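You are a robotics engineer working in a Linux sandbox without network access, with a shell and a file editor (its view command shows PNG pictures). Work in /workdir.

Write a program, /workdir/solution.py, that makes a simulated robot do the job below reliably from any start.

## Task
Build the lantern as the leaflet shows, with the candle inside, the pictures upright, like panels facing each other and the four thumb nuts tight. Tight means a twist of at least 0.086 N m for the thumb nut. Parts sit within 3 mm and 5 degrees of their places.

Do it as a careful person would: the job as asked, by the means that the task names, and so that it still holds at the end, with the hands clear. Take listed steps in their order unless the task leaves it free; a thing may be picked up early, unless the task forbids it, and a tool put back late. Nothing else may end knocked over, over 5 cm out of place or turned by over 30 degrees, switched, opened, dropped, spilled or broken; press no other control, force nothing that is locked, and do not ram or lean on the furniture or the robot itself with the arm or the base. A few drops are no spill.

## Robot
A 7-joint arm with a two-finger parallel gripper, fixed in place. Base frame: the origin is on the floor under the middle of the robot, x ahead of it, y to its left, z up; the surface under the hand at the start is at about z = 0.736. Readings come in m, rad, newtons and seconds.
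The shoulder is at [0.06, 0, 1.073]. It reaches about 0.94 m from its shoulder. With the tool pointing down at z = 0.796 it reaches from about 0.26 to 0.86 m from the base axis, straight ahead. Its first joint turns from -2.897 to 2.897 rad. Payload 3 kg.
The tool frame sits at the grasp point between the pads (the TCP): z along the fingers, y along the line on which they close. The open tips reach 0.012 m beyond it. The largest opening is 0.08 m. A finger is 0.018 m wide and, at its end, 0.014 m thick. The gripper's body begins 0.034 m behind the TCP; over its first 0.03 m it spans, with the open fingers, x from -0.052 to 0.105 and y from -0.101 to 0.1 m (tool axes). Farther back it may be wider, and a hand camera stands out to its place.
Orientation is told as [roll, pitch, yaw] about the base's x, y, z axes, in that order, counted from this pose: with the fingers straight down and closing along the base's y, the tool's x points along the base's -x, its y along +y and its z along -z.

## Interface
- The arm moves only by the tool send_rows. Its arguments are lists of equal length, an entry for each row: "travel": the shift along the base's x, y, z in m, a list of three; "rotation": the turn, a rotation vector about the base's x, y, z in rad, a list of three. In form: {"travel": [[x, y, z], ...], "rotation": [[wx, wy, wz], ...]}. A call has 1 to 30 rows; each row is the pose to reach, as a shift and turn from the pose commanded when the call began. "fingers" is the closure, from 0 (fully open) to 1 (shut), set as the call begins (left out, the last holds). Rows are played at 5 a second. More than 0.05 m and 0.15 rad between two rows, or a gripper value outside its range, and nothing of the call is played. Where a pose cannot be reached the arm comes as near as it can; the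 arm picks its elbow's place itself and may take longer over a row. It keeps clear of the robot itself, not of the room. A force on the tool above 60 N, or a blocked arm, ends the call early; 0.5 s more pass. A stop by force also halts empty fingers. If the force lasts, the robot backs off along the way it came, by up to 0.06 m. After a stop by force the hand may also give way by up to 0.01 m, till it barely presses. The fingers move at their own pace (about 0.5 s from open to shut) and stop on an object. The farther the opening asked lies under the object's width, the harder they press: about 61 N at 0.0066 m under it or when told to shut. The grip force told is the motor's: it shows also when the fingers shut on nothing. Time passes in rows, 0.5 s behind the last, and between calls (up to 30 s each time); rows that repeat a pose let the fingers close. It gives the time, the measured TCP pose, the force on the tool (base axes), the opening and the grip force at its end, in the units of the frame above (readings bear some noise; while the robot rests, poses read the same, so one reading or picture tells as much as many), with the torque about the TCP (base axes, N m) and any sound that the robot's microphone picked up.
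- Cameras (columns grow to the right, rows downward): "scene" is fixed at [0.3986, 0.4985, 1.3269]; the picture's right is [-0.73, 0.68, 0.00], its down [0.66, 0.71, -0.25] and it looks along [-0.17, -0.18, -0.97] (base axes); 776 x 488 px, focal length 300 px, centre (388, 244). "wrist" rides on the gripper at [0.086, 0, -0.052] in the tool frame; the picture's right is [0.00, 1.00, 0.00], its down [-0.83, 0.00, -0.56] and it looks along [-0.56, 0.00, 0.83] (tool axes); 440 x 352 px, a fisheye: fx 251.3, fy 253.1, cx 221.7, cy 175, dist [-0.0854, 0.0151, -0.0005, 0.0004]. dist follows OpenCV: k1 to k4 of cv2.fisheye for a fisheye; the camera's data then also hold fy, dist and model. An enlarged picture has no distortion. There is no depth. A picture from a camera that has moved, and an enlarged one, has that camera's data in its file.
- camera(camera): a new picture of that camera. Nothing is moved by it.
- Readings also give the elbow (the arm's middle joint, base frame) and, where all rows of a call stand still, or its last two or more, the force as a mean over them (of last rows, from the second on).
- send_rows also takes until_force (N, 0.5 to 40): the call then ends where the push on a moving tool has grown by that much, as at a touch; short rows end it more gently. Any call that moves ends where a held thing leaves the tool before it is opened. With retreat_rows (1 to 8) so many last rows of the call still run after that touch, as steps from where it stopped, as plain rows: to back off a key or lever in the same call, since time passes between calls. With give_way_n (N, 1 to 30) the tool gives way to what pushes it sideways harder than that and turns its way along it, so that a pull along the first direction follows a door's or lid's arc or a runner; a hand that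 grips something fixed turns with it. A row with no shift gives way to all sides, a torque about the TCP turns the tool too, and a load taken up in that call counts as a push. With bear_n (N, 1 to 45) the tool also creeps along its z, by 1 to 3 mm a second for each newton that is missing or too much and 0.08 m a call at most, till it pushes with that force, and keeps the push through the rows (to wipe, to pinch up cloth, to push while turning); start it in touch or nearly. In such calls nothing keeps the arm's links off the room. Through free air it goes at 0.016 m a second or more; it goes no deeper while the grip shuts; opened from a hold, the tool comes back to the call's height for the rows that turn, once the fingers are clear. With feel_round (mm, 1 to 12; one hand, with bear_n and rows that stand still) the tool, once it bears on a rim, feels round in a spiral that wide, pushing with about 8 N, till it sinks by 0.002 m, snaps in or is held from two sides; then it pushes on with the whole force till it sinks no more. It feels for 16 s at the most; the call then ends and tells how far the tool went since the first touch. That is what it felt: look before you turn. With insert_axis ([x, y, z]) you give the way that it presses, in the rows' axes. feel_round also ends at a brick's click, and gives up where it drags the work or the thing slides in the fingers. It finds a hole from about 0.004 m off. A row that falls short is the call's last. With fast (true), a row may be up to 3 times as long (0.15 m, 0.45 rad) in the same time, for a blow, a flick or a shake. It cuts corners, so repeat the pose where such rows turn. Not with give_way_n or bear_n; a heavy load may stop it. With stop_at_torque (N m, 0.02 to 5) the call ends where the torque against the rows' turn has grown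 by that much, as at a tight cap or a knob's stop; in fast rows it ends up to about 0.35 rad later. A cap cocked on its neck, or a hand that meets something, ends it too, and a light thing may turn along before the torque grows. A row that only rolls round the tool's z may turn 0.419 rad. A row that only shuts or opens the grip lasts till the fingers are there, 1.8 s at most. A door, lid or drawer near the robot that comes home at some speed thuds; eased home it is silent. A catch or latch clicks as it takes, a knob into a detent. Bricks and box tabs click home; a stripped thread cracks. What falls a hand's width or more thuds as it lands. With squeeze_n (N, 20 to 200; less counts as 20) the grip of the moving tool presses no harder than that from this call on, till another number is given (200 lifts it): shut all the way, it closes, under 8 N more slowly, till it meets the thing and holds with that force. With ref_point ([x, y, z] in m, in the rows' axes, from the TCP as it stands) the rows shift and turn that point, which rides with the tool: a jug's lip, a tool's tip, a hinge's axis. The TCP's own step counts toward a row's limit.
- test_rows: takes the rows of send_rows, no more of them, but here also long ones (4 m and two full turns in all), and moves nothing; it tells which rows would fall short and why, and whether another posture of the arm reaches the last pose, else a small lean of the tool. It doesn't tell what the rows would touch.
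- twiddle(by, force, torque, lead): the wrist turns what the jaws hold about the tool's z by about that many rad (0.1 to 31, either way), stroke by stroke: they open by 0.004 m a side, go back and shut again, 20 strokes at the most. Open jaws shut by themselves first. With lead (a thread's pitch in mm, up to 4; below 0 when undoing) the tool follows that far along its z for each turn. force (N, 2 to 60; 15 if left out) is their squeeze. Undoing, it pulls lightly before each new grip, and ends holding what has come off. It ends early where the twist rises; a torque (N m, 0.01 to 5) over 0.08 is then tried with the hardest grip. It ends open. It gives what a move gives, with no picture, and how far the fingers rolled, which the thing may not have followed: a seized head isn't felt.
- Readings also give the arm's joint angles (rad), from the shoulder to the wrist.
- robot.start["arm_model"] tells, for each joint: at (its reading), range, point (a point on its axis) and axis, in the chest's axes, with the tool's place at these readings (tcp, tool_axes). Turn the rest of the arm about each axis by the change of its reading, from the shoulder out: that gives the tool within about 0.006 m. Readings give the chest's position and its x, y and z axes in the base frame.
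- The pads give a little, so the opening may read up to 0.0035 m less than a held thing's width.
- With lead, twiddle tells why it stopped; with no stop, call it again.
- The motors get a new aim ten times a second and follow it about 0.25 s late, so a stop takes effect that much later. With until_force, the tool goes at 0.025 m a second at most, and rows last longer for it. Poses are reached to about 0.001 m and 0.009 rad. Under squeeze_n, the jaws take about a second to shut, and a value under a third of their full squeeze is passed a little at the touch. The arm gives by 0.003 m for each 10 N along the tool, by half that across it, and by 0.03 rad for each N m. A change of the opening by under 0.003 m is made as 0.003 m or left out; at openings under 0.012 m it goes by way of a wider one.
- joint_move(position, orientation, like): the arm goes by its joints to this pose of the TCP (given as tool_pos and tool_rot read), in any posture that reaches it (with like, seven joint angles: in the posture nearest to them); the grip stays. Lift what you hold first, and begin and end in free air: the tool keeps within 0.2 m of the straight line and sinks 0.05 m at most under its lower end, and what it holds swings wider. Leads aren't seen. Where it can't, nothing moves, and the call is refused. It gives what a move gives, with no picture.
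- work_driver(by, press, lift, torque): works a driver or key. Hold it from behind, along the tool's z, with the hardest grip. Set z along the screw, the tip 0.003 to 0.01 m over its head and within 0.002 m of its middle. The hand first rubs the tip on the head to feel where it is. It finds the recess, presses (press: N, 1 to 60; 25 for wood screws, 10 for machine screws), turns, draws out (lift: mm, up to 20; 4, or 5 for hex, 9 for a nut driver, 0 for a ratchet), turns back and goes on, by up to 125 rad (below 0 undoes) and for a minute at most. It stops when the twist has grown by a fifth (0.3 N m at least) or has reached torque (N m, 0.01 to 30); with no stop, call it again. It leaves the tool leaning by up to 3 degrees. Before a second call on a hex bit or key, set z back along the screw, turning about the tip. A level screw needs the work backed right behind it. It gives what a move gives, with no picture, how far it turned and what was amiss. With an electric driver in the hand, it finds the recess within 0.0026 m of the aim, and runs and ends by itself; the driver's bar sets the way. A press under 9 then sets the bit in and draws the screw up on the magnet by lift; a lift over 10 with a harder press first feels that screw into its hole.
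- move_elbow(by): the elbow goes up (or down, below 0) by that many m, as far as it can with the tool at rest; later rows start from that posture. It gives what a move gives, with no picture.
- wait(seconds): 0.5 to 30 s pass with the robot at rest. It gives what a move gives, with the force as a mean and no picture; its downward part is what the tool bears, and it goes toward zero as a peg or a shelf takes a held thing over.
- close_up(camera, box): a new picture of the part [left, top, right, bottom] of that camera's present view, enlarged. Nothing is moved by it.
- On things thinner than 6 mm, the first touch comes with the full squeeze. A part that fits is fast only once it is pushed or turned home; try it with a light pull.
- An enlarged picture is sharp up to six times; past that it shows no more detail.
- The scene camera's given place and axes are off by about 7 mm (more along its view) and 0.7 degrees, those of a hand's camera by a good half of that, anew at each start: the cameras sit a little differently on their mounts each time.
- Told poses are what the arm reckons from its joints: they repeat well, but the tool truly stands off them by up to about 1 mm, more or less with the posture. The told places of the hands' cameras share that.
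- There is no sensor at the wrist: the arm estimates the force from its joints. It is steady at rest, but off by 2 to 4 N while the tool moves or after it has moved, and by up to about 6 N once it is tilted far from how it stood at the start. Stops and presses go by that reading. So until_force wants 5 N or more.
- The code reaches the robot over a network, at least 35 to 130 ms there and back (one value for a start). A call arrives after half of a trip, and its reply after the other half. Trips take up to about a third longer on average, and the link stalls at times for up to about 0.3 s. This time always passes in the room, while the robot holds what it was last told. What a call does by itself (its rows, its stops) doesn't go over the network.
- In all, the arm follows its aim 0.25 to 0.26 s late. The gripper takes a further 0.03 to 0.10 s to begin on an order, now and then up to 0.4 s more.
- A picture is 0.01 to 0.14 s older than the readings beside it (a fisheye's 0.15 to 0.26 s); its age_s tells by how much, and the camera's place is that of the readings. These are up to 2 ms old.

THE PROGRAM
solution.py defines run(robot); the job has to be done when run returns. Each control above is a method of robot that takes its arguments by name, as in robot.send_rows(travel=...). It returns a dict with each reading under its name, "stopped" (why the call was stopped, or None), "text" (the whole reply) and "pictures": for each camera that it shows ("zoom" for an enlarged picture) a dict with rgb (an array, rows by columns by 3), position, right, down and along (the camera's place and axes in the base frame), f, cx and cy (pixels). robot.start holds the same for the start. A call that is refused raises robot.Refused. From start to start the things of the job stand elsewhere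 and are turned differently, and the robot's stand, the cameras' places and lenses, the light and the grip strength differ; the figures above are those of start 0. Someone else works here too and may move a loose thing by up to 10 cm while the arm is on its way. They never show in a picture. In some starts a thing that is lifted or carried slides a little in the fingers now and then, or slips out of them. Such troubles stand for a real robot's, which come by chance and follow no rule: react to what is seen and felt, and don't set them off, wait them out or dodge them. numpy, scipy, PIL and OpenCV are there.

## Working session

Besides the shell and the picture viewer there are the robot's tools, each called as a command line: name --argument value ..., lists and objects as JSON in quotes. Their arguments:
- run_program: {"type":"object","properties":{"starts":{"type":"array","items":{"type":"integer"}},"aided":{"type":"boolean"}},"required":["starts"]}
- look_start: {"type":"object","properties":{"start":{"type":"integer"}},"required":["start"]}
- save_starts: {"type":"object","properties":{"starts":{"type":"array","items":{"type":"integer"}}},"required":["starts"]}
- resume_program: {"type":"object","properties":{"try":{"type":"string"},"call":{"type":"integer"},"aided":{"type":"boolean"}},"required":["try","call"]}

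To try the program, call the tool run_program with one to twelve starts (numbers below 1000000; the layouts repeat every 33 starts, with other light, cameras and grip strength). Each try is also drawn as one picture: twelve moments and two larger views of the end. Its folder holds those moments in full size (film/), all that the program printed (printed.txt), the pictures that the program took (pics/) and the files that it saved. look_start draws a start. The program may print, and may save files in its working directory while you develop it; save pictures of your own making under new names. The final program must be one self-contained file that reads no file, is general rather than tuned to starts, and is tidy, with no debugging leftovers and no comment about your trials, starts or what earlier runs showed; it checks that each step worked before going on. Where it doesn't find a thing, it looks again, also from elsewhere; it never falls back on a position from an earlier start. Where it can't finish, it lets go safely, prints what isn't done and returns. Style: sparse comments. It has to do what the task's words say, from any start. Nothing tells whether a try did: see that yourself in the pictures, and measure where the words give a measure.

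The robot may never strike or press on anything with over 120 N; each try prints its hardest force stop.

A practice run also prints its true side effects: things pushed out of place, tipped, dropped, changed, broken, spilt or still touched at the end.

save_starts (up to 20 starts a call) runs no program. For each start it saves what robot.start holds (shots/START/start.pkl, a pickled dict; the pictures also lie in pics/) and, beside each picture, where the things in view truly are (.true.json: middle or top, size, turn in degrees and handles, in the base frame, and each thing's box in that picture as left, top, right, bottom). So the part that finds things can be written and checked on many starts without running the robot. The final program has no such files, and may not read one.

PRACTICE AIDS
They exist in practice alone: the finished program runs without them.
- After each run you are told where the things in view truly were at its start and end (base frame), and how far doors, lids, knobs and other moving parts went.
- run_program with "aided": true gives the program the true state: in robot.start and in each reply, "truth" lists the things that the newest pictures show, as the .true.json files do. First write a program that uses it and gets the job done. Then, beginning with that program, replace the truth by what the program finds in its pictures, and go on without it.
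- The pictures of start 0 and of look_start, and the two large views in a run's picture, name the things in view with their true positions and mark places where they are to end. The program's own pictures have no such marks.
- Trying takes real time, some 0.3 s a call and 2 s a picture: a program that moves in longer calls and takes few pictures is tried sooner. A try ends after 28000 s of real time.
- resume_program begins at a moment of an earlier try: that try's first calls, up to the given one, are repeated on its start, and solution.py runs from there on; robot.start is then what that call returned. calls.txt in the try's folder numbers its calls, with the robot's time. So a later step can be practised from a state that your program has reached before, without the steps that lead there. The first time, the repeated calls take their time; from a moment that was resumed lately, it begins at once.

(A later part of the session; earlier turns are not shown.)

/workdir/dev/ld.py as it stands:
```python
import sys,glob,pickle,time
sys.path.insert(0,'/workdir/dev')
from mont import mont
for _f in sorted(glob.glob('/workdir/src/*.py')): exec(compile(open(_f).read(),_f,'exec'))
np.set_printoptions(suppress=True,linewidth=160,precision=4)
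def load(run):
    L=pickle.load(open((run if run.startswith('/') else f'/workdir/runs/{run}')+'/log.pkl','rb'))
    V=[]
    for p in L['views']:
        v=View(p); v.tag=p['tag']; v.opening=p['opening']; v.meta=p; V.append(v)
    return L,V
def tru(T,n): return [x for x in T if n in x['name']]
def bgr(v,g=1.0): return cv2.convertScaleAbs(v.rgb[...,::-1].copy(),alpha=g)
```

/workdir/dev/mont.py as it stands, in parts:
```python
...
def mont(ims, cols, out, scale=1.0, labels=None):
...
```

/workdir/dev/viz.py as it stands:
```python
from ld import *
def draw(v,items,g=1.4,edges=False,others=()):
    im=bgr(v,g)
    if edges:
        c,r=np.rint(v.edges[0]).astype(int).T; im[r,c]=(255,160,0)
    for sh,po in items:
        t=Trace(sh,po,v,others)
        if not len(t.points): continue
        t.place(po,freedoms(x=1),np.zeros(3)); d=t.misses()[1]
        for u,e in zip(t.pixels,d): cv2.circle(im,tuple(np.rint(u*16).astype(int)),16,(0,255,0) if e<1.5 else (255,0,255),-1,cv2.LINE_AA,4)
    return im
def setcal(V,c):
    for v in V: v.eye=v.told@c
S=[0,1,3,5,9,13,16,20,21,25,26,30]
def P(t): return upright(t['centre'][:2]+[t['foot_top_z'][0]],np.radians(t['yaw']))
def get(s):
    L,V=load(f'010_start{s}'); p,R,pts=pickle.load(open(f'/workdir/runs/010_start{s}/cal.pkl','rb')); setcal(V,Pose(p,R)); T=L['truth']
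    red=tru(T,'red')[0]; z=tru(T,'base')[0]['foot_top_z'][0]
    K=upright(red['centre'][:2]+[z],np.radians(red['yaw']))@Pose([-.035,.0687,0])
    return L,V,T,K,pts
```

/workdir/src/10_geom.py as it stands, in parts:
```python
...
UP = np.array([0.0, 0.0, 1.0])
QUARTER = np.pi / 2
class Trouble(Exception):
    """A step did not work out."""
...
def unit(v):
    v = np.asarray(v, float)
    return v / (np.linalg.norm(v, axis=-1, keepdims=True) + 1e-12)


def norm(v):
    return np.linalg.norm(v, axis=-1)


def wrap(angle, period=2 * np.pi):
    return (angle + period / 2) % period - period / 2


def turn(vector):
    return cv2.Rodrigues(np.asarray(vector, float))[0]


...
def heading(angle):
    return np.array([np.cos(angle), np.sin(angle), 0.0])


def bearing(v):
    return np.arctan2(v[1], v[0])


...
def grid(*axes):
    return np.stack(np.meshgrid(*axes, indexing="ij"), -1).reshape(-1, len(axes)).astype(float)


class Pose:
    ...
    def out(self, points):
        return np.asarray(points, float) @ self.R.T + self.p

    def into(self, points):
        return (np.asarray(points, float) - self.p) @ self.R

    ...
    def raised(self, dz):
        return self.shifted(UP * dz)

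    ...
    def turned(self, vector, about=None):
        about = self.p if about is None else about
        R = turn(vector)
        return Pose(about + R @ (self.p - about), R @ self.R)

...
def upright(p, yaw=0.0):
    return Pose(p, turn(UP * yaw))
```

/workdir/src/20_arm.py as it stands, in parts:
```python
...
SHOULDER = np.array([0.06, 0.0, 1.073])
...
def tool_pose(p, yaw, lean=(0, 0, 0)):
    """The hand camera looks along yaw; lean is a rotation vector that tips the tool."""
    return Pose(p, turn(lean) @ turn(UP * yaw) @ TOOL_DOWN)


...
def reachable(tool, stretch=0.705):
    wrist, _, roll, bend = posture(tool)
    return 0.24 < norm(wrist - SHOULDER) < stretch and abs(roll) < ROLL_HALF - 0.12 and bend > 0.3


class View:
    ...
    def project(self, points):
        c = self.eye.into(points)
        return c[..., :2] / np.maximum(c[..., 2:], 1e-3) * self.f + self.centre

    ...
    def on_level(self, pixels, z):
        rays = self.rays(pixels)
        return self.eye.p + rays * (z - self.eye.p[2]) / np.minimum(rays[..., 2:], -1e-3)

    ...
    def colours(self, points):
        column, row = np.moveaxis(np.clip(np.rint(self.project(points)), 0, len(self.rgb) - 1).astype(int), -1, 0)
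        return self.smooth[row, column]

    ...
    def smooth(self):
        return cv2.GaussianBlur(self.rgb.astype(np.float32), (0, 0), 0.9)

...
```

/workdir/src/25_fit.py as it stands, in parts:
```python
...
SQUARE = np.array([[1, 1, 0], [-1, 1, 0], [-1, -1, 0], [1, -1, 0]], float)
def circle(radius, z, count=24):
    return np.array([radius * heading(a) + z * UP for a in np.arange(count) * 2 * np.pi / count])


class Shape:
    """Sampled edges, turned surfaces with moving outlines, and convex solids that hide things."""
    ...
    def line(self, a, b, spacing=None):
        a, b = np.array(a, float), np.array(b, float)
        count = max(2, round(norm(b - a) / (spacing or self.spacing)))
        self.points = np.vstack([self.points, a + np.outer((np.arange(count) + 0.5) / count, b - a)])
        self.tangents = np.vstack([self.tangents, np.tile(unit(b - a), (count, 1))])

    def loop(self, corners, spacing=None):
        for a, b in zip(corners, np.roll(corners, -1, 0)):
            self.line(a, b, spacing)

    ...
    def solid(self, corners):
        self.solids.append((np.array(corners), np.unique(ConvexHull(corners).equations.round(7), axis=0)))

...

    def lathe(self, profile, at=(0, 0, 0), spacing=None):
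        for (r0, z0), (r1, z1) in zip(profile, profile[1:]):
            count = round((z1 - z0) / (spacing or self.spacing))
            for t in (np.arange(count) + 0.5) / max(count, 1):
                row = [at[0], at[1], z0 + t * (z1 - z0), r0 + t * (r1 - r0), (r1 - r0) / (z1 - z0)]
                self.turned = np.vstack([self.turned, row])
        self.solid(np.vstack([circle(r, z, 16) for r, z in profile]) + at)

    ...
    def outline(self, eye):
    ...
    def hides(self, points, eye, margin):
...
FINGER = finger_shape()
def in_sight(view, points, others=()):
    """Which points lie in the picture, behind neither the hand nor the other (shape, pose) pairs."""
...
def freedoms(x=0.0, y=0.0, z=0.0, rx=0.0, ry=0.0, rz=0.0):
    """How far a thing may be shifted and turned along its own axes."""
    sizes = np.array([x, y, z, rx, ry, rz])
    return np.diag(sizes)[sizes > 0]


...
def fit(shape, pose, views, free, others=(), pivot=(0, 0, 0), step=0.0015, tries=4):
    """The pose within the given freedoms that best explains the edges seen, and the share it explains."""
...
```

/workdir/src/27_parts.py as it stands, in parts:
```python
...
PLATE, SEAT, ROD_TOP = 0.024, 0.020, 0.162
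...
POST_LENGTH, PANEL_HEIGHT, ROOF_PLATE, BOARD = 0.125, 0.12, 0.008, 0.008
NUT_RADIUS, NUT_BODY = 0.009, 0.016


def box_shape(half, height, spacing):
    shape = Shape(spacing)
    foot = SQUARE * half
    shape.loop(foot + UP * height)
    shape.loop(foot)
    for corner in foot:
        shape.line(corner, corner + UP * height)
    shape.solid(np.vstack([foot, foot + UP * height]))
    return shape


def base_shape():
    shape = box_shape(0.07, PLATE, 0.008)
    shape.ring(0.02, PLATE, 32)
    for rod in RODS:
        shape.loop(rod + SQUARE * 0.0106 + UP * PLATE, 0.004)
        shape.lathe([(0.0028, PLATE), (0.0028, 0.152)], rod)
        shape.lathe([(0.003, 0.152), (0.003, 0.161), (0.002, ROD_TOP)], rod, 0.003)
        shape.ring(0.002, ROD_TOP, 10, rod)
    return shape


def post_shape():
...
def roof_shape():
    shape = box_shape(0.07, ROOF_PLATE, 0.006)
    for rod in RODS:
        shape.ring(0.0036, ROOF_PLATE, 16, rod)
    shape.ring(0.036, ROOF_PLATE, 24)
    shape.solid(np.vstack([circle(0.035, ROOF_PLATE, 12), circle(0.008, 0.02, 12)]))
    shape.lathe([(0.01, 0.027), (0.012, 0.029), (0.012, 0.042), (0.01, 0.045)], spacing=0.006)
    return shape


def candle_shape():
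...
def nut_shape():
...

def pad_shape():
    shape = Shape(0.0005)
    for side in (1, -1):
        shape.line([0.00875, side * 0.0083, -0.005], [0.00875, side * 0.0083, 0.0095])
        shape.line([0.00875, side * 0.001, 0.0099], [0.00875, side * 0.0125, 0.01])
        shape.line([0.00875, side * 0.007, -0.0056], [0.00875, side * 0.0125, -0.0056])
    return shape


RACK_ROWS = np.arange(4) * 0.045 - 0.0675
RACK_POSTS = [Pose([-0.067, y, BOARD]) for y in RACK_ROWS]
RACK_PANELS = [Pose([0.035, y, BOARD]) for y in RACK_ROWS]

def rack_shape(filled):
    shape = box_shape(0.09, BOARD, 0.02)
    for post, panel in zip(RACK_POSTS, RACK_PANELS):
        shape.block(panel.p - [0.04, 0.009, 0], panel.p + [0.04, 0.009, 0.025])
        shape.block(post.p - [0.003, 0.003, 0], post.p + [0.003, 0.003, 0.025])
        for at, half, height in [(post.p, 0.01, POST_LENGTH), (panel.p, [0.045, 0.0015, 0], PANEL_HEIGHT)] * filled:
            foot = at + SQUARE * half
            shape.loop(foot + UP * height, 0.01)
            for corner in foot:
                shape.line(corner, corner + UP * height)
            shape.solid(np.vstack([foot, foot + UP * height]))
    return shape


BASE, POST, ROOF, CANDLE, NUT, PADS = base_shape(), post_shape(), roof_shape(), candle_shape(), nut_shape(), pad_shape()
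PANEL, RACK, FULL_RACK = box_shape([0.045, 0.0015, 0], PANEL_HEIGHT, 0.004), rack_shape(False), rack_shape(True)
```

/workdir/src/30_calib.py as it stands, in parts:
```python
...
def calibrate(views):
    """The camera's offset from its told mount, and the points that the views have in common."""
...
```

View /workdir/v/a.png

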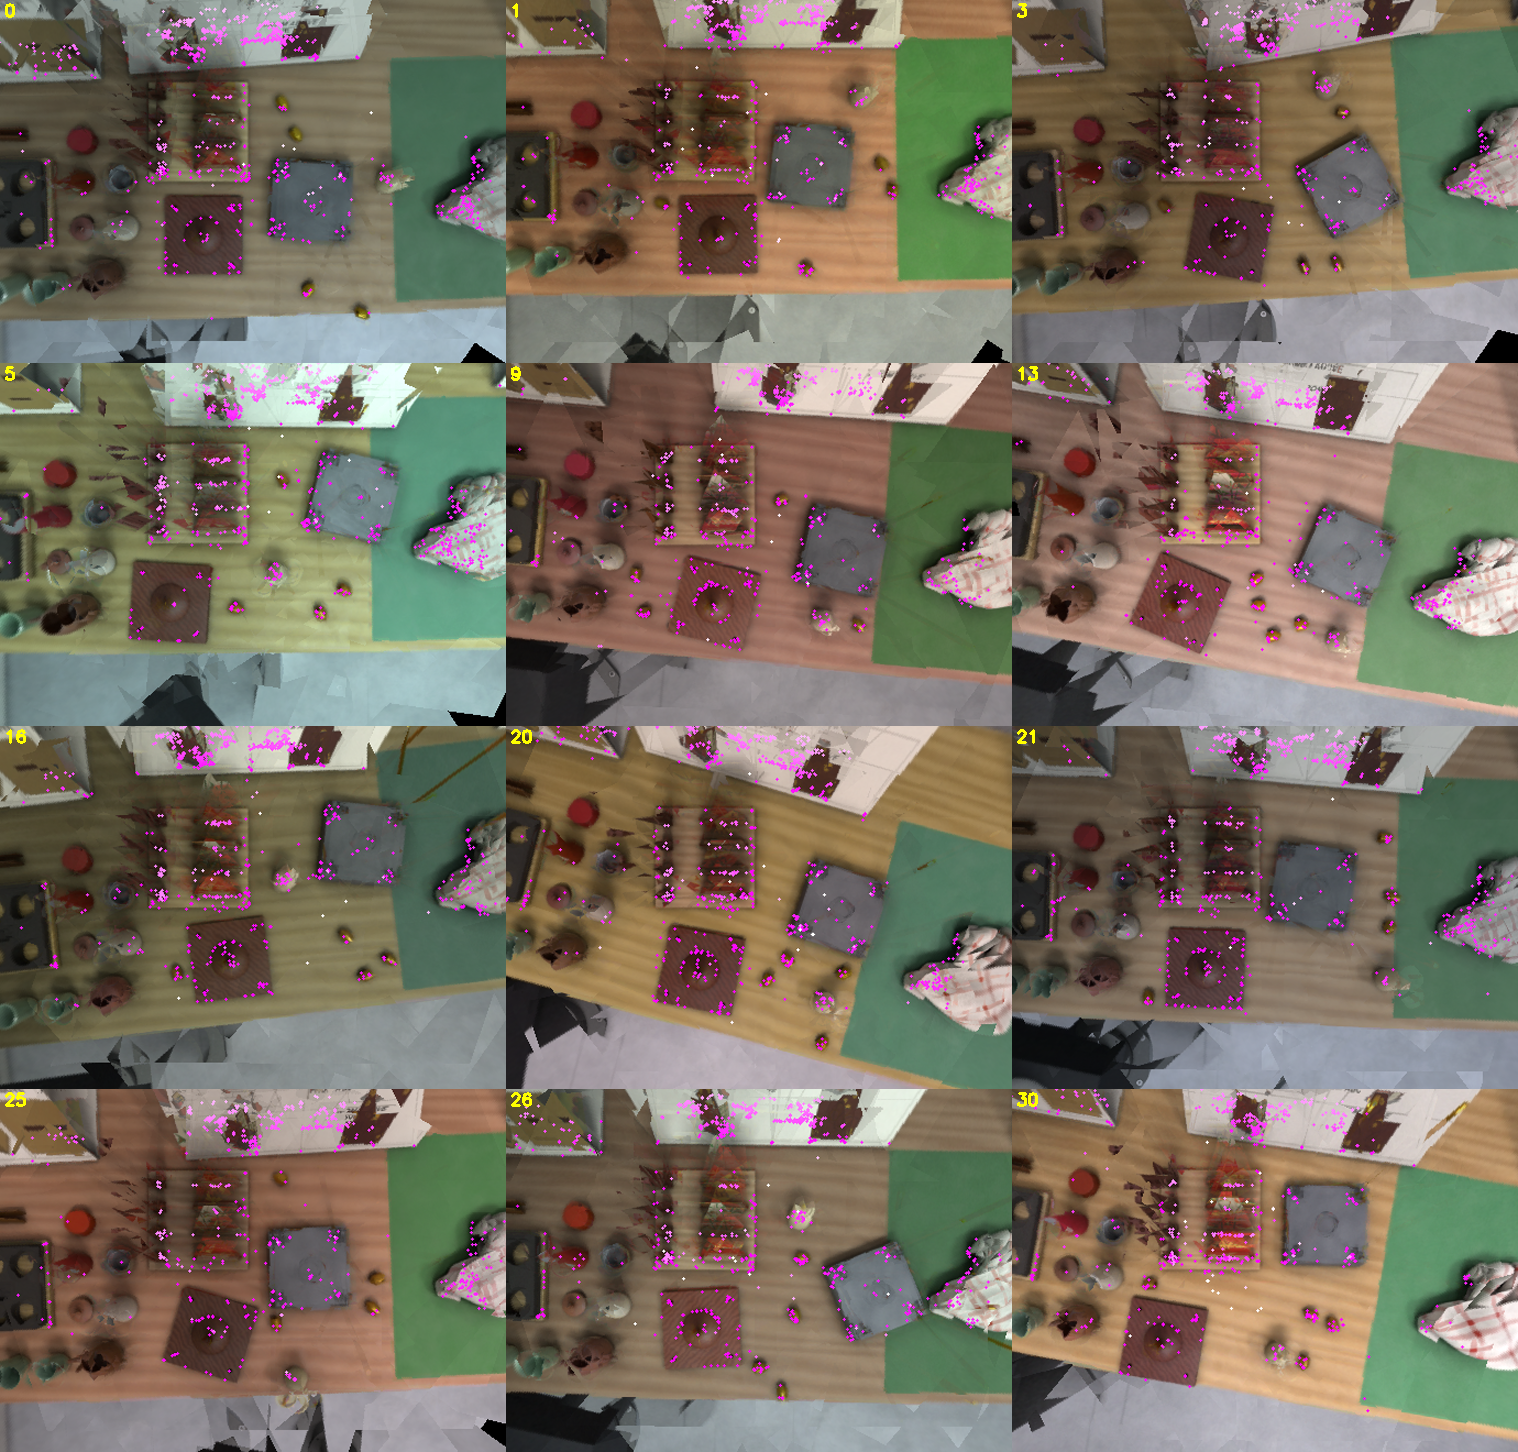

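```bash
cd /workdir && cat > dev/t6.py <<'EOF'
from viz import *
import json
rng=np.random.default_rng(0)
for s in S:
    L,V,T,K,pts=get(s)
    q=K.into(pts); q=q[(q[:,2]>.01)&(q[:,1]>.08)]
    best=None
    for i in range(500):
        a,b,c=q[rng.choice(len(q),3,replace=False)]; n=unit(np.cross(b-a,c-a)); inl=np.abs((q-a)@n)<.002
        if norm(n)>.5 and(best is None or inl.sum()>best.sum()): best=inl
    m=q[best].mean(0); n=np.linalg.svd(q[best]-m,full_matrices=False)[2][2]; n*=np.sign(n[2])
    tip=np.array([.035,.0675-.004+.102,.118+.034])
    print(s,best.sum(),len(q),'lean %.1f yaw %.1f'%(np.degrees(np.arcsin(n[2])),np.degrees(bearing(n)+QUARTER)),'zmax %.3f'%q[best][:,2].max(),'clear %.1f'%((tip-m)@n*1e3))
for i in range(33):
    t=json.load(open(f'/workdir/shots/{i}/pics/000_scene.true.json'))['things']
    red=tru(t,'red')[0]; K=upright(red['centre'][:2]+[0],np.radians(red['yaw']))@Pose([-.035,.0687,0])
    d=lambda p:norm((K.out(p)-SHOULDER)[:2]).round(3)
    print(i,d([.035,.0635,0]),d([-.067,.0675,0]),'%.0f'%np.degrees(wrap(bearing(K.out([.035,.0635,0])-SHOULDER)-K.yaw-QUARTER)),end=' | ')
EOF
cd dev && python3 t6.py
```

```text
0 940 1021 lean 30.1 yaw 4.1 zmax 0.214 clear 30.4
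1 837 917 lean 30.0 yaw 0.1 zmax 0.194 clear 61.9
3 494 552 lean 30.0 yaw 10.1 zmax 0.240 clear 33.6
5 739 824 lean 29.8 yaw -0.3 zmax 0.259 clear 36.1
9 484 552 lean 30.2 yaw -3.6 zmax 0.161 clear 65.3
13 642 715 lean 30.2 yaw -8.2 zmax 0.196 clear 48.5
16 782 900 lean 30.1 yaw 1.7 zmax 0.192 clear 64.0
20 749 867 lean 30.0 yaw -16.4 zmax 0.194 clear 61.9
21 626 667 lean 30.3 yaw -5.0 zmax 0.181 clear 56.6
25 568 615 lean 30.0 yaw 3.3 zmax 0.184 clear 29.3
26 762 852 lean 29.9 yaw -0.9 zmax 0.163 clear 49.8
30 359 445 lean 29.9 yaw -8.0 zmax 0.246 clear 58.8
0 0.768 0.757 -12 | 1 0.747 0.74 -10 | 2 0.72 0.683 -27 | 3 0.78 0.779 -6 | 4 0.688 0.636 -37 | 5 0.677 0.685 -2 | 6 0.729 0.659 -48 | 7 0.766 0.788 7 | 8 0.762 0.77 -1 | 9 0.761 0.706 -38 | 10 0.729 0.694 -26 | 11 0.775 0.75 -20 | 12 0.766 0.722 -31 | 13 0.793 0.738 -38 | 14 0.763 0.721 -30 | 15 0.724 0.683 -30 | 16 0.774 0.75 -20 | 17 0.723 0.688 -26 | 18 0.745 0.78 14 | 19 0.71 0.702 -11 | 20 0.697 0.619 -55 | 21 0.653 0.603 -36 | 22 0.719 0.759 17 | 23 0.694 0.707 1 | 24 0.744 0.711 -25 | 25 0.706 0.741 14 | 26 0.761 0.719 -30 | 27 0.726 0.736 -1 | 28 0.752 0.794 18 | 29 0.798 0.761 -27 | 30 0.765 0.687 -55 | 31 0.736 0.709 -22 | 32 0.773 0.767 -10 | 
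```

```bash
cd /workdir && python3 - <<'EOF'
import re
s=open('src/27_parts.py').read()
a=s.index('def pad_shape'); b=s.index('RACK_ROWS =')
s=s[:a]+s[b:]
s=s.replace("RACK_PANELS = [Pose([0.035, y, BOARD]) for y in RACK_ROWS]","RACK_PANELS = [Pose([0.035, y + 0.0005, BOARD], turn([0.033, 0, 0])) for y in RACK_ROWS]")
s=s.replace('''        for at, half, height in [(post.p, 0.01, POST_LENGTH), (panel.p, [0.045, 0.0015, 0], PANEL_HEIGHT)] * filled:
            foot = at + SQUARE * half
            shape.loop(foot + UP * height, 0.01)
            for corner in foot:
                shape.line(corner, corner + UP * height)
            shape.solid(np.vstack([foot, foot + UP * height]))
''','''        if filled:
            shape.box(0.01, POST_LENGTH, post)
            shape.box(PANEL_HALF, PANEL_HEIGHT, panel)
''')
a=s.index('def box_shape'); b=s.index('def base_shape')
s=s[:a]+s[b:]
s=s.replace("box_shape(0.07, PLATE, 0.008)","Shape(0.008).box(0.07, PLATE)").replace("box_shape(0.07, ROOF_PLATE, 0.006)","Shape(0.006).box(0.07, ROOF_PLATE)").replace("box_shape(0.09, BOARD, 0.02)","Shape(0.012).box(0.09, BOARD)")
s=s.replace("NUT_RADIUS, NUT_BODY = 0.009, 0.016","PANEL_HALF = np.array([0.045, 0.0015, 0])\nNUT_RADIUS, NUT_BODY = 0.009, 0.016")
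s=s[:s.index('BASE, POST, ROOF')]+'''BASE, POST, ROOF, CANDLE, NUT = base_shape(), post_shape(), roof_shape(), candle_shape(), nut_shape()
PANEL, RACK, FULL_RACK = Shape(0.004).box(PANEL_HALF, PANEL_HEIGHT), rack_shape(False), rack_shape(True)


'''
open('src/27_parts.py','w').write(s)
s=open('src/25_fit.py').read()
s=s.replace('''    def lathe(''','''    def box(self, half, height, at=Pose()):
        foot, top = at.out(SQUARE * half), at.out(SQUARE * half + UP * height)
        self.loop(top)
        self.loop(foot)
        for a, b in zip(foot, top):
            self.line(a, b)
        self.solid(np.vstack([foot, top]))
        return self

    def lathe(''')
open('src/25_fit.py','w').write(s)
EOF
cat > src/35_hunt.py <<'EOF'
# ---------------------------------------------------------------- finding things anywhere on the table

CELL, DIRECTIONS = 0.002, 12


def disc(radius):
    size = 2 * round(radius / CELL) + 1
    return cv2.getStructuringElement(cv2.MORPH_ELLIPSE, (size, size))


class Chart:
    """A square grid over a part of the table."""

    def __init__(self, middle, half):
        self.corner, self.size = middle[:2] - half, round(2 * half / CELL)

    def cells(self, points):
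        return np.clip(np.rint((points[..., :2] - self.corner) / CELL), 0, self.size - 1).astype(np.int32)

    def read(self, layer, points):
        cells = self.cells(points)
        return layer[..., cells[..., 1], cells[..., 0]]

    def points(self, z):
        steps = np.arange(self.size) * CELL
        return grid(self.corner[1] + steps, self.corner[0] + steps, [z])[:, [1, 0, 2]]

    def layer(self, values):
        return np.reshape(values, (self.size, self.size) + np.shape(values)[1:])

    def blank(self):
        return np.zeros((self.size, self.size), np.float32)

    def patch(self, corners):
        return cv2.fillConvexPoly(self.blank(), cv2.convexHull(self.cells(corners)), 1)

    def edge_evidence(self, views, z):
        """For each direction and cell, the share of the views that show a level edge at that height."""
        total, cover = np.zeros((DIRECTIONS, self.size, self.size), np.float32), self.blank()
        for view in views:
            pixels, angle = view.edges
            points = view.on_level(pixels, z)
            along = bearing((view.on_level(pixels + np.c_[-np.sin(angle), np.cos(angle)], z) - points).T)
            for k in range(DIRECTIONS):
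                cells, marks = self.cells(points[np.abs(wrap(along - k * np.pi / DIRECTIONS, np.pi)) < 0.27]), self.blank()
                marks[cells[:, 1], cells[:, 0]] = 1
                total[k] += np.minimum(1, 2.5 * cv2.GaussianBlur(marks, (0, 0), 0.9))
            cover += self.patch(view.on_level(grid([0, len(view.rgb)], [0, len(view.rgb)]), z))
        total /= np.maximum(cover, 0.7 * cover.max() + 1e-3)
        return [layer - cv2.blur(layer, (7, 7)) for layer in total]


def hunt(shape, resting, period, views, chart, count):
    """Likely poses of a thing that rests like that and looks the same after a turn by period."""
    eye = resting.into(resting.p + UP * 10)
    points, tangents = shape.outline(eye)
    seen = ~shape.hides(points, eye, -0.00005) & (np.abs(tangents @ resting.R[2]) < 0.6)
    points, tangents = (a[seen][::1 + seen.sum() // 200] @ resting.R.T for a in (points, tangents))
    levels = np.rint(points[:, 2] / 0.004)
    evidence = {level: chart.edge_evidence(views, resting.p[2] + points[levels == level, 2].mean())
                for level in set(levels) if np.mean(levels == level) > 0.1}
    pad = int(norm(points[:, :2]).max() / CELL) + 2
    inner = chart.size - 2 * pad
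    best, best_yaw = chart.blank(), chart.blank()
    for yaw in np.arange(0, period, 1.8 / pad):
        R, score = turn(UP * yaw), np.zeros((inner, inner), np.float32)
        directions = np.rint(bearing(R @ tangents.T) * DIRECTIONS / np.pi).astype(int) % DIRECTIONS
        for (x, y, _), direction, level in zip(np.rint(points @ R.T / CELL).astype(int) + pad, directions, levels):
            if level in evidence:
                score += evidence[level][direction][y:y + inner, x:x + inner]
        score = np.pad(score, pad)
        best_yaw[score > best] = yaw
        best = np.maximum(best, score)
    peaks = np.flatnonzero((best == cv2.dilate(best, disc(0.012))) & (best > 0))
    places = chart.points(resting.p[2])
    return [(Pose(places[i], resting.R).turned(UP * best_yaw.flat[i]), best.flat[i] / len(points)) for i in peaks[np.argsort(-best.flat[peaks])[:count]]]


EOF
cat > dev/t7.py <<'EOF'
from viz import *
for s in S:
    L,V,T,K,pts=get(s); setcal(V,Pose())
    print(s,end=': ')
    for v in V[:3]:
        t0=time.time()
        ch=Chart(SHOULDER+0.6*heading(bearing(v.tool.p-SHOULDER)),0.45)
        c=hunt(FULL_RACK,Pose([0,0,.736]),2*np.pi,[v],ch,3); t1=time.time()
        p,q=fit(FULL_RACK,c[0][0],[v],freedoms(.008,.008,.015,rz=.05),step=.003)
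        print('[%.2f %.2f q%.2f err %.0f %.0f t%.1f]'%(c[0][1],c[1][1],q,norm(p.p-K.p)*1e3,np.degrees(wrap(p.yaw-K.yaw)),t1-t0),end=' ')
    print()
EOF
cd dev && python3 t7.py
```

```text
0: [0.11 0.11 q0.42 err 72 180 t0.9] [0.14 0.14 q0.25 err 376 1 t0.9] [0.13 0.13 q0.27 err 208 -3 t0.8] 
1: [0.12 0.12 q0.20 err 383 -90 t0.8] [0.14 0.11 q0.29 err 365 0 t0.8] [0.12 0.11 q0.23 err 174 92 t0.8] 
3: [0.12 0.10 q0.23 err 291 -178 t0.9] [0.12 0.12 q0.14 err 390 94 t0.9] [0.07 0.06 q0.17 err 828 92 t0.8] 
5: [0.11 0.09 q0.69 err 9 0 t0.8] [0.09 0.08 q0.09 err 550 -88 t0.8] [0.18 0.13 q0.66 err 7 1 t0.9] 
9: [0.12 0.12 q0.61 err 2 0 t0.9] [0.10 0.10 q0.28 err 505 -7 t0.8] [0.14 0.12 q0.36 err 72 -179 t0.9] 
13: [0.10 0.10 q0.18 err 405 -100 t0.9] [0.12 0.11 q0.18 err 384 -9 t0.9] [0.13 0.13 q0.37 err 65 -180 t0.9] 
16: [0.11 0.11 q0.20 err 182 -173 t0.9] [0.12 0.11 q0.12 err 699 95 t0.9] [0.13 0.10 q0.20 err 280 -176 t0.9] 
20: [0.15 0.13 q0.70 err 5 -0 t0.9] [0.10 0.10 q0.15 err 689 -108 t0.9] [0.11 0.11 q0.17 err 198 -106 t0.9] 
21: [0.14 0.12 q0.27 err 219 171 t0.9] [0.14 0.11 q0.61 err 6 0 t1.0] [0.09 0.08 q0.10 err 504 -89 t1.0] 
25: [0.16 0.11 q0.73 err 5 -0 t1.0] [0.12 0.12 q0.25 err 186 -178 t1.0] [0.14 0.14 q0.26 err 272 2 t1.0] 
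26: [0.10 0.10 q0.20 err 181 -87 t1.0] [0.14 0.12 q0.21 err 720 89 t1.0] [0.11 0.11 q0.34 err 174 3 t1.0] 
30: [0.14 0.12 q0.35 err 80 -179 t1.0] [0.10 0.10 q0.22 err 432 170 t1.0] [0.12 0.11 q0.63 err 5 -0 t0.9] 
```

```bash
cd /workdir && cat > dev/t7.py <<'EOF'
from viz import *
def red_spots(view,z):
    r,g,b=np.moveaxis(view.smooth+3,-1,0)
    count,label,stats,middles=cv2.connectedComponentsWithStats(cv2.morphologyEx(np.uint8((r>2.4*g)&(r>2.4*b)&(r>45)),cv2.MORPH_CLOSE,np.ones((15,15))))
    spots=view.on_level(middles[1:],z)
    areas=stats[1:,4]*(view.eye.into(spots)[:,2]/view.f)**2
    return sorted(zip(areas,spots),key=lambda x:-x[0])
for s in S:
    L,V,T,K,pts=get(s); setcal(V,Pose())
    print(s,end=': ')
    for v in V[:3]:
        print([(round(a*1e4),(K.into(p)[:2]*100).round().astype(int).tolist()) for a,p in red_spots(v,.736+.08) if a>5e-4],end=' ')
    print()
    for v in V[3:5]:
        t0=time.time()
        ch=Chart(K.out([.035,-.04,0]),0.24)
        c=hunt(FULL_RACK,Pose([0,0,.736]),2*np.pi,[v],ch,10); t1=time.time()
        r=[fit(FULL_RACK,x[0],[v],freedoms(.008,.008,.015,rz=.05),step=.003,tries=2) for x in c]
        i=np.argmax([x[1] for x in r]); p,q=r[i]
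        print('     [%d q%.2f err %.0f %.0f t%.1f %.1f]'%(i,q,norm(p.p-K.p)*1e3,np.degrees(wrap(p.yaw-K.yaw)),t1-t0,time.time()-t1),end=' ')
    print()
EOF
cd dev && python3 t7.py
```

```text
0: [(45, [4, -6]), (22, [5, 7])] [] [] 
     [0 q0.73 err 8 -0 t0.2 0.3]      [1 q0.76 err 9 -0 t0.2 0.3] 
1: [(53, [5, -5]), (33, [6, 8]), (15, [-20, -6])] [] [(62, [3, -4]), (31, [2, 10])] 
     [0 q0.63 err 4 -0 t0.3 0.3]      [0 q0.71 err 5 -0 t0.2 0.3] 
3: [] [(47, [3, -7]), (23, [3, 6]), (11, [-18, -12])] [] 
     [0 q0.81 err 3 0 t0.2 0.3]      [0 q0.81 err 3 0 t0.2 0.4] 
5: [] [] [(27, [3, -6]), (23, [2, 5])] 
     [0 q0.77 err 6 1 t0.2 0.3]      [0 q0.75 err 8 1 t0.2 0.3] 
9: [(33, [5, -6]), (22, [8, 5])] [] [(44, [4, -5]), (32, [5, 7])] 
     [0 q0.77 err 3 0 t0.2 0.3]      [0 q0.77 err 3 1 t0.2 0.3] 
13: [(42, [5, -6]), (30, [7, 5]), (8, [-25, 1])] [(17, [-29, -2])] [(94, [4, -1])] 
     [1 q0.75 err 6 0 t0.2 0.3]      [0 q0.81 err 5 0 t0.2 0.3] 
16: [(45, [4, -5]), (23, [4, 8]), (10, [-19, -12])] [] [] 
     [0 q0.58 err 47 0 t0.2 0.4]      [1 q0.80 err 6 0 t0.2 0.4] 
20: [(10, [-23, 5]), (9, [7, 4])] [(7, [-28, 7])] [(33, [6, 6]), (29, [4, -6])] 
     [0 q0.73 err 6 -0 t0.2 0.3]      [0 q0.79 err 5 -0 t0.2 0.3] 
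21: [(48, [3, -6]), (7, [8, 5])] [(20, [3, -6]), (20, [5, 4]), (7, [-21, 0])] [] 
     [0 q0.68 err 3 1 t0.2 0.3]      [0 q0.81 err 5 1 t0.2 0.3] 
25: [(40, [3, -6]), (27, [3, 6]), (10, [-16, -6]), (9, [-16, -11])] [(16, [-19, -11]), (7, [-27, 30])] [] 
     [0 q0.78 err 5 -0 t0.2 0.3]      [0 q0.78 err 5 -0 t0.2 0.3] 
26: [(44, [3, -7]), (27, [5, 5]), (9, [-23, -5])] [(9, [-26, -5])] [(23, [6, -6])] 
     [0 q0.67 err 13 -0 t0.2 0.3]      [0 q0.76 err 13 -0 t0.2 0.3] 
30: [(18, [7, 4]), (5, [10, -6]), (5, [-26, 4])] [] [(38, [5, -5]), (33, [7, 7])] 
     [1 q0.70 err 4 -0 t0.2 0.3]      [0 q0.81 err 5 -0 t0.2 0.3] 
```

```bash
cd /workdir && cat > dev/t7.py <<'EOF'
from viz import *
LYING=Pose([0,0,.009],turn([0,QUARTER,0]))
def tint(views,p):
    c=np.array([v.colours(p).mean(0) for v in views if in_sight(v,p).all()]); return np.median(c,0) if len(c) else np.zeros(3)
for s in S:
    L,V,T,K,pts=get(s); SV=V[3:-1]; z=K.p[2]
    ch=Chart(K.out([.11,-.1,0]),0.48)
    print(s)
    for n,sh,rest,per,cnt,fr in (('rack',FULL_RACK,Pose(),2*np.pi,3,freedoms(.005,.005,rz=.05)),('base',BASE,Pose(),QUARTER,3,freedoms(.005,.005,rz=.05)),('roof',ROOF,Pose(),QUARTER,3,freedoms(.005,.005,rz=.05)),('candle',CANDLE,Pose(),.01,6,freedoms(.005,.005)),('nut',NUT,LYING,2*np.pi,12,freedoms(y=.003,z=.004,rx=.3))):
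        t0=time.time()
        c=hunt(sh,rest.raised(z),per,SV,ch,cnt); t1=time.time()
        tp=np.array([t['centre'] for t in tru(T,n)]) if n!='rack' else K.p[None]
        o=[]
        for p,sc in c:
            p,q=fit(sh,p,SV,fr,tries=2,pivot=(0,0,.01)); e=norm((tp-p.out([0,0,.012]))[:,:2]).min()
            o.append('%s%.2f/%.2f'%('*' if e<.004 else '~' if e<.015 else '',sc,q))
        print('  ',n,'%.1f %.1f'%(t1-t0,time.time()-t1),*o)
EOF
cd dev && python3 t7.py
```

```text
0
   rack 2.3 1.1 *0.17/0.66 0.12/0.48 0.10/0.53
   base 0.7 0.4 *0.29/0.83 0.07/0.37 0.07/0.34
   roof 0.5 0.3 *0.23/0.71 0.08/0.31 0.08/0.29
   candle 0.5 0.2 *0.14/0.60 0.06/0.27 0.05/0.15 0.05/0.15 0.04/0.13 0.04/0.30
   nut 0.8 0.6 *0.23/0.54 *0.20/0.55 ~0.17/0.41 ~0.16/0.46 0.13/0.31 0.12/0.24 *0.12/0.56 0.12/0.33 0.11/0.20 0.11/0.24 0.10/0.26 0.10/0.24
1
   rack 2.0 1.0 *0.16/0.65 0.11/0.50 0.10/0.46
   base 0.6 0.5 *0.29/0.82 0.10/0.37 0.09/0.40
   roof 0.5 0.3 *0.23/0.67 0.08/0.29 0.08/0.26
   candle 0.4 0.2 *0.14/0.52 0.07/0.14 0.07/0.16 0.06/0.26 0.05/0.28 0.04/0.35
   nut 0.7 0.6 *0.13/0.57 0.12/0.33 0.12/0.22 *0.12/0.60 ~0.11/0.47 0.10/0.29 0.10/0.21 0.10/0.30 0.10/0.31 0.09/0.21 0.09/0.26 0.09/0.22
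3
   rack 2.1 1.0 *0.16/0.70 0.11/0.50 0.10/0.56
   base 0.6 0.4 *0.25/0.83 0.08/0.35 0.07/0.35
   roof 0.5 0.3 *0.24/0.80 0.08/0.33 0.08/0.31
   candle 0.5 0.3 *0.23/0.71 0.06/0.27 0.05/0.12 0.05/0.33 0.05/0.12 0.05/0.14
   nut 0.8 0.6 *0.14/0.61 *0.14/0.59 *0.13/0.55 *0.13/0.62 0.12/0.27 0.11/0.32 0.11/0.28 ~0.11/0.47 0.11/0.36 0.11/0.28 0.11/0.24 0.10/0.28
5
   rack 2.1 1.0 *0.15/0.60 0.10/0.48 0.09/0.43
   base 0.6 0.5 *0.25/0.78 0.07/0.34 0.06/0.31
   roof 0.5 0.2 *0.16/0.68 0.07/0.29 0.06/0.25
   candle 0.4 0.3 *0.28/0.52 0.05/0.13 0.04/0.16 0.04/0.25 0.04/0.13 0.04/0.13
   nut 0.8 0.6 *0.19/0.57 *0.16/0.61 *0.14/0.61 *0.13/0.59 ~0.13/0.45 ~0.12/0.54 0.11/0.30 ~0.11/0.55 ~0.10/0.31 0.10/0.18 0.10/0.20 0.09/0.26
9
   rack 2.1 1.1 *0.17/0.68 0.11/0.50 0.10/0.52
   base 0.6 0.4 *0.22/0.85 0.09/0.33 0.07/0.36
   roof 0.5 0.2 *0.22/0.73 0.07/0.29 0.07/0.27
   candle 0.4 0.2 *0.17/0.59 0.07/0.28 0.05/0.30 0.04/0.25 0.04/0.15 0.04/0.11
   nut 0.7 0.6 *0.17/0.70 *0.15/0.62 0.13/0.29 0.13/0.27 0.13/0.33 0.13/0.26 ~0.13/0.50 0.12/0.27 0.12/0.34 0.12/0.35 0.12/0.28 *0.12/0.62
13
   rack 2.0 0.9 *0.16/0.72 0.11/0.52 0.10/0.55
   base 0.6 0.4 *0.25/0.84 0.07/0.34 0.06/0.39
   roof 0.4 0.2 *0.22/0.83 0.07/0.27 0.07/0.32
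   candle 0.4 0.2 *0.15/0.56 0.06/0.26 0.05/0.15 0.04/0.11 0.04/0.15 0.04/0.29
   nut 0.7 0.5 *0.24/0.69 *0.23/0.72 *0.21/0.68 *0.17/0.65 0.14/0.30 ~0.14/0.51 0.13/0.36 ~0.12/0.50 0.12/0.37 0.12/0.24 ~0.11/0.49 0.11/0.24
16
   rack 1.9 1.0 *0.17/0.68 0.11/0.49 0.10/0.52
   base 0.6 0.4 *0.21/0.80 0.06/0.30 0.05/0.28
   roof 0.4 0.3 *0.34/0.76 0.11/0.29 0.10/0.29
   candle 0.4 0.2 *0.29/0.66 0.07/0.24 0.05/0.30 0.04/0.35 0.03/0.18 0.03/0.14
   nut 0.8 0.6 *0.16/0.64 0.14/0.26 0.13/0.18 0.12/0.33 0.12/0.29 *0.12/0.63 0.12/0.20 0.12/0.30 0.12/0.22 0.12/0.27 0.12/0.25 0.12/0.34
20
   rack 2.2 1.1 *0.16/0.68 0.11/0.49 0.10/0.54
   base 0.6 0.4 *0.22/0.85 0.08/0.32 0.07/0.37
   roof 0.5 0.3 *0.28/0.75 0.10/0.26 0.09/0.30
   candle 0.4 0.2 *0.18/0.56 0.07/0.26 0.06/0.13 0.05/0.22 0.04/0.42 0.04/0.29
   nut 0.8 0.6 *0.21/0.61 *0.18/0.66 ~0.15/0.50 ~0.14/0.51 0.14/0.30 0.14/0.30 0.12/0.28 *0.12/0.62 0.12/0.32 0.11/0.25 0.11/0.24 0.11/0.20
21
   rack 2.2 1.1 *0.16/0.68 0.12/0.50 0.10/0.54
   base 0.7 0.5 *0.31/0.84 0.08/0.37 0.08/0.40
   roof 0.5 0.3 *0.25/0.75 0.09/0.35 0.08/0.29
   candle 0.5 0.3 *0.14/0.55 0.07/0.15 0.07/0.30 0.07/0.15 0.04/0.37 0.04/0.24
   nut 0.9 0.6 *0.16/0.69 0.14/0.30 0.14/0.27 0.12/0.26 0.12/0.32 0.12/0.24 0.12/0.32 0.12/0.26 0.12/0.24 *0.11/0.65 0.11/0.30 0.11/0.27
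25
   rack 2.3 1.1 *0.14/0.71 0.10/0.49 0.09/0.54
   base 0.7 0.5 *0.30/0.84 0.09/0.39 0.08/0.35
   roof 0.5 0.3 *0.24/0.82 0.08/0.29 0.08/0.28
   candle 0.5 0.3 *0.17/0.53 0.06/0.27 0.06/0.17 0.06/0.13 0.05/0.17 0.05/0.33
   nut 0.9 0.7 *0.20/0.61 *0.19/0.62 ~0.13/0.54 0.13/0.33 0.13/0.25 ~0.12/0.44 0.12/0.35 0.12/0.26 0.12/0.31 0.11/0.32 0.11/0.27 0.11/0.22
26
   rack 2.3 1.1 *0.18/0.66 0.11/0.48 0.11/0.51
   base 0.7 0.4 *0.17/0.77 0.06/0.26 0.05/0.29
   roof 0.5 0.3 *0.25/0.77 0.09/0.31 0.08/0.31
   candle 0.5 0.2 *0.26/0.61 0.08/0.27 0.04/0.29 0.04/0.24 0.04/0.26 0.03/0.24
   nut 0.8 0.6 *0.22/0.62 *0.21/0.59 *0.20/0.63 ~0.19/0.54 ~0.15/0.53 0.14/0.31 *0.13/0.62 ~0.13/0.41 0.12/0.34 0.12/0.32 0.12/0.28 0.11/0.31
30
   rack 2.2 1.1 *0.19/0.69 0.13/0.48 0.11/0.54
   base 0.6 0.4 *0.28/0.85 0.08/0.36 0.07/0.34
   roof 0.5 0.3 *0.25/0.76 0.08/0.29 0.08/0.24
   candle 0.5 0.2 *0.26/0.62 0.09/0.25 0.05/0.12 0.05/0.31 0.05/0.41 0.04/0.26
   nut 0.8 0.6 *0.20/0.60 *0.17/0.64 *0.15/0.69 ~0.14/0.52 *0.14/0.65 0.13/0.28 ~0.12/0.50 0.12/0.29 0.12/0.28 ~0.11/0.46 0.11/0.25 0.11/0.26
```

```bash
cd /workdir && cat > dev/t7.py <<'EOF'
from viz import *
LYING=Pose([-.009,0,.009],turn([0,QUARTER,0]))
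def tint(views,p):
    c=np.array([v.colours(p).mean(0) for v in views if in_sight(v,p).all()]); return np.median(c,0) if len(c) else np.ones(3)
for s in S:
    L,V,T,K,pts=get(s); SV=V[3:-1]; z=K.p[2]
    ch=Chart(K.out([.11,-.1,0]),0.48)
    c=hunt(NUT,LYING.raised(z),2*np.pi,SV,ch,300)
    tp=np.array([t['centre'] for t in tru(T,'nut')])
    o=[];k=0
    for i,(p,sc) in enumerate(c):
        m=p.out([0,0,.009]); e=norm((tp-m)[:,:2]); r,g,b=tint(SV,m+circle(.004,0,8))
        ok=g>1.6*b and .55<g/r<1.1; k+=ok
        if e.min()<.012: o.append('#%d:%d(%d) %.2f %.2f'%(e.argmin(),i,k,g/r,b/g))
    r,g,b=tint(SV,K.out([-.03,-.08,.008])+circle(.004,0,8))
    print(s,len(tp),k,'|'.join(o))
EOF
cd dev && python3 t7.py
```

```text
0 4 8 #1:0(1) 0.91 0.21|#3:1(2) 0.92 0.23|#1:2(3) 0.92 0.20|#3:3(4) 0.92 0.23|#0:6(5) 0.91 0.26|#2:19(6) 0.91 0.29|#0:69(7) 0.84 0.16|#2:159(8) 0.91 0.30
1 4 40 #0:0(1) 0.69 0.26|#3:3(4) 0.81 0.34|#0:4(5) 0.68 0.26|#3:13(6) 0.84 0.40|#1:21(9) 0.79 0.26|#1:34(16) 0.80 0.27|#2:53(20) 0.79 0.26|#2:120(29) 0.77 0.23
3 4 11 #3:0(1) 0.79 0.52|#1:1(2) 0.72 0.43|#0:2(3) 0.76 0.48|#2:3(4) 0.77 0.48|#3:7(5) 0.78 0.52|#0:14(6) 0.78 0.52|#2:22(7) 0.76 0.49|#1:33(8) 0.70 0.44
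5 4 8 #2:0(1) 0.81 0.37|#0:1(2) 0.87 0.46|#1:2(3) 0.83 0.41|#3:3(4) 0.90 0.47|#2:4(5) 0.81 0.37|#0:5(6) 0.84 0.46|#3:7(7) 0.86 0.47|#1:8(8) 0.82 0.40
9 4 15 #0:0(1) 0.73 0.39|#2:1(2) 0.73 0.45|#2:6(3) 0.76 0.43|#3:11(4) 0.80 0.53|#1:12(5) 0.74 0.39|#0:14(6) 0.72 0.39|#3:31(7) 0.81 0.53
13 4 9 #1:0(1) 0.75 0.31|#0:1(2) 0.71 0.25|#2:2(3) 0.79 0.36|#3:3(4) 0.77 0.32|#1:5(5) 0.74 0.32|#2:7(6) 0.76 0.32|#3:10(7) 0.77 0.31|#3:15(8) 0.63 0.22
16 4 19 #0:0(1) 0.79 0.40|#2:5(2) 0.85 0.45|#3:20(3) 0.81 0.44|#2:41(4) 0.86 0.44|#1:65(6) 0.86 0.47|#3:85(7) 0.76 0.36|#3:93(8) 0.81 0.43|#1:123(10) 0.82 0.43
20 4 60 #3:0(1) 0.82 0.26|#1:1(2) 0.79 0.26|#1:2(3) 0.80 0.28|#3:3(4) 0.81 0.35|#2:7(5) 0.77 0.21|#2:64(10) 0.76 0.20|#0:90(13) 0.74 0.17|#0:236(41) 0.72 0.11
21 4 7 #3:0(1) 0.81 0.41|#0:9(2) 0.83 0.42|#1:28(3) 0.78 0.37|#2:35(4) 0.81 0.43|#1:95(5) 0.78 0.34|#2:97(6) 0.83 0.45
25 4 13 #1:0(1) 0.67 0.29|#2:1(2) 0.71 0.35|#2:2(3) 0.70 0.35|#1:5(4) 0.68 0.30|#3:13(5) 0.68 0.31|#0:16(6) 0.75 0.39|#0:59(7) 0.75 0.39|#3:72(8) 0.69 0.32
26 4 15 #3:0(1) 0.88 0.32|#2:1(2) 0.88 0.36|#0:2(3) 0.87 0.34|#3:3(4) 0.88 0.34|#0:4(5) 0.87 0.34|#1:6(6) 0.91 0.41|#2:7(7) 0.87 0.34|#1:22(8) 0.92 0.44
30 4 12 #1:0(1) 0.70 0.42|#0:1(2) 0.71 0.42|#2:2(3) 0.71 0.42|#0:3(4) 0.72 0.42|#3:4(5) 0.74 0.46|#3:6(6) 0.75 0.47|#1:9(7) 0.68 0.46|#2:23(8) 0.70 0.42
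```

```bash
cd /workdir
cat > src/40_room.py <<'EOF'
# ---------------------------------------------------------------- obstacles

CLUTTER_HEIGHT, LEAFLET_HEIGHT = 0.06, 0.275
MARGINS = np.array([0.002, 0.004, 0.008, 0.014, 0.022, 0.034])


def top_view(chart, views, z, known):
    """The median colour of each cell where no known thing hides it."""
    points, stack = chart.points(z), []
    for view in views:
        picture = view.smooth.copy()
        finger = FINGER.corners + [0, view.opening / 2, 0]
        solids = [view.tool.out(finger), view.tool.out(finger * [1, -1, 1])]
        for corners in solids + [pose.out(corners) for shape, pose in known for corners, _ in shape.solids]:
            outline = cv2.convexHull(np.int32(np.clip(view.project(corners), -2000, 2000)))
            cv2.fillConvexPoly(picture, outline, [np.nan] * 3)
            cv2.polylines(picture, [outline], True, [np.nan] * 3, 9)
        stack.append(cv2.remap(picture, np.float32(chart.layer(view.project(points))), None, cv2.INTER_NEAREST,
                               borderValue=[np.nan] * 3))
    stack = np.sort(stack, 0)
    return np.take_along_axis(stack, np.isfinite(stack).sum(0)[None] // 2, 0)[0]


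def large_parts(mask, area):
    _, label, stats, _ = cv2.connectedComponentsWithStats(np.uint8(mask), connectivity=4)
    return (stats[label, cv2.CC_STAT_AREA] * CELL ** 2 > area) & (label > 0)


def morph(mask, operation, radius):
    return cv2.morphologyEx(np.uint8(mask), operation, disc(radius)) > 0


def table_and_clutter(chart, views, z, known):
    """Masks of the table top and of the things on it that are not part of the kit."""
    colour = np.log(top_view(chart, views, z, known) + 8)
    tone = np.dstack([colour[..., 0] - colour[..., 1], colour[..., 2] - colour[..., 1], colour.mean(2) / 3])
    slope = norm(np.dstack(np.gradient(cv2.blur(tone, (2, 2)), axis=(0, 1))))
    under = morph(sum(chart.patch(pose.out(shape.corners)) for shape, pose in known), cv2.MORPH_DILATE, 0.012)
    plain = large_parts(morph((slope < 0.022) | under, cv2.MORPH_OPEN, 0.004), 0.006)
    wood = np.nanmedian(tone[plain & morph(under, cv2.MORPH_DILATE, 0.03)], 0)
    wooden = large_parts(morph((norm((tone - wood)[..., :2]) < 0.1) | under, cv2.MORPH_OPEN, 0.004), 0.02) & ~under
    table = chart.patch(chart.points(z)[wooden.ravel()]) > 0
    return table, morph(table & ~plain, cv2.MORPH_OPEN, 0.008)


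def leaflet_heights(chart, points, rack):
    """The leaflet is the sloping plane through most of the points behind the rack."""
    local = rack.into(points)
    points, best = points[(local[:, 2] > 0.01) & (norm(local[:, :2]) > 0.1) & (local[:, 1] > 0)], []
    for a, b, c in points[np.random.default_rng(0).integers(max(len(points), 1), size=(300 * (len(points) > 0), 3))]:
        normal = unit(np.cross(b - a, c - a))
        if 0.1 < abs(normal[2]) < 0.8:
            best = max(best, points[np.abs((points - a) @ normal) < 0.002], key=len)
    if len(best) < 40:
        raise Trouble("the leaflet was not found")
    slope = np.linalg.lstsq(best * [1, 1, 0] + UP, best[:, 2] - rack.p[2], rcond=None)[0]
    return np.float32(chart.layer(np.clip(chart.points(1) @ slope + 0.004, 0, LEAFLET_HEIGHT)))


def box_points(low, high, spacing):
    points = grid(*[np.linspace(a, b, int((b - a) / spacing) + 2) for a, b in zip(low, high)])
    return points[np.any(np.isclose(points, low) | np.isclose(points, high), 1)]


FINGER_POINTS = np.vstack([box_points([-0.009, 0, -0.004], [0.009, 0.014, 0.012], 0.005),
                           box_points([-0.0105, 0.004, -0.014], [0.0105, 0.021, -0.004], 0.006),
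                           box_points([-0.0105, 0.008, -0.034], [0.0105, 0.027, -0.014], 0.007)])
HAND_POINTS = np.vstack([box_points([-0.021, -0.102, -0.055], [0.021, 0.102, -0.034], 0.008),
                         box_points([-0.032, -0.104, -0.125], [0.032, 0.104, -0.055], 0.009),
                         box_points([0.071, -0.014, -0.093], [0.106, 0.014, -0.055], 0.008),
                         box_points([0.032, -0.006, -0.093], [0.071, 0.006, -0.06], 0.008),
                         box_points([-0.052, -0.017, -0.088], [-0.032, 0.017, -0.053], 0.008),
                         box_points([-0.03, -0.09, -0.17], [0.03, 0.09, -0.125], 0.015),
                         *[circle(0.045, z, 30) for z in np.arange(-0.115, -0.18, -0.012)],
                         *[circle(0.06, z, 20) for z in np.arange(-0.18, -0.3, -0.02)]])


class Room:
    """A height map of the table with all that stands on it, grown by each of the margins."""

    def __init__(self, chart, z, fixed, things):
        self.chart, self.z, self.heights = chart, z, fixed.copy()
        for corners in [pose.out(corners) for shape, pose in things for corners, _ in shape.solids]:
            self.heights = np.maximum(self.heights, chart.patch(corners) * np.float32(corners[:, 2].max() - z))
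        tops = np.where(self.heights > 0, self.heights, np.float32(-1))
        self.layers = np.array([cv2.dilate(tops, disc(m)) + np.float32(z + 0.7 * m) for m in MARGINS])

    def clearance(self, tool, opening, load=np.zeros((0, 3))):
        finger = FINGER_POINTS + [0, opening / 2, 0]
        points = tool.out(np.vstack([HAND_POINTS, finger, finger * [1, -1, 1], load]))
        clear = np.all(self.chart.read(self.layers, points) < points[:, 2], 1)
        return min(MARGINS[clear].max(initial=0), points[:len(HAND_POINTS), 2].min() - self.z)


EOF
cat > dev/t8.py <<'EOF'
from viz import *
ims=[]
LYING=Pose([-.012,0,.009],turn([0,QUARTER,0]))
for s in S:
    L,V,T,K,pts=get(s); SV=V[3:-1]; z=K.p[2]
    ch=Chart(K.out([.11,-.1,0]),0.48)
    known=[(FULL_RACK,K),(BASE,P(tru(T,'base')[0])),(ROOF,P(tru(T,'roof')[0])),(CANDLE,P(tru(T,'candle')[0]))]+[(NUT,P(t)@LYING) for t in tru(T,'nut')]
    t0=time.time()
    tb,cl=table_and_clutter(ch,SV,z,known); lf=leaflet_heights(ch,pts,K); t1=time.time()
    R=Room(ch,z,np.maximum(lf,np.float32(cl*CLUTTER_HEIGHT)),known); t2=time.time()
    for i in range(100): R.clearance(tool_pose(K.p,0),.03)
    t3=time.time()
    for i in range(100): reachable(tool_pose(K.p,0))
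    print(t1-t0,t2-t1,(t3-t2)/100,(time.time()-t3)/100,len(HAND_POINTS))
    im=cv2.convertScaleAbs(np.nan_to_num(top_view(ch,SV,z,known))[...,::-1].copy(),alpha=1.4)
    for m,c in((tb,(255,255,0)),(cl,(255,0,255)),(lf>0,(0,255,255))): cv2.drawContours(im,cv2.findContours(np.uint8(m),cv2.RETR_LIST,1)[0],-1,c,1)
    ims.append(im[::-1])
mont(ims,4,'/workdir/v/a.png',1,S)
EOF
cd dev && python3 t8.py | tail -2
```

```text
0.28159427642822266 0.018992900848388672 0.0001488184928894043 9.413480758666992e-05 2316
0.28055381774902344 0.01885700225830078 0.0001511216163635254 9.224176406860351e-05 2316
```

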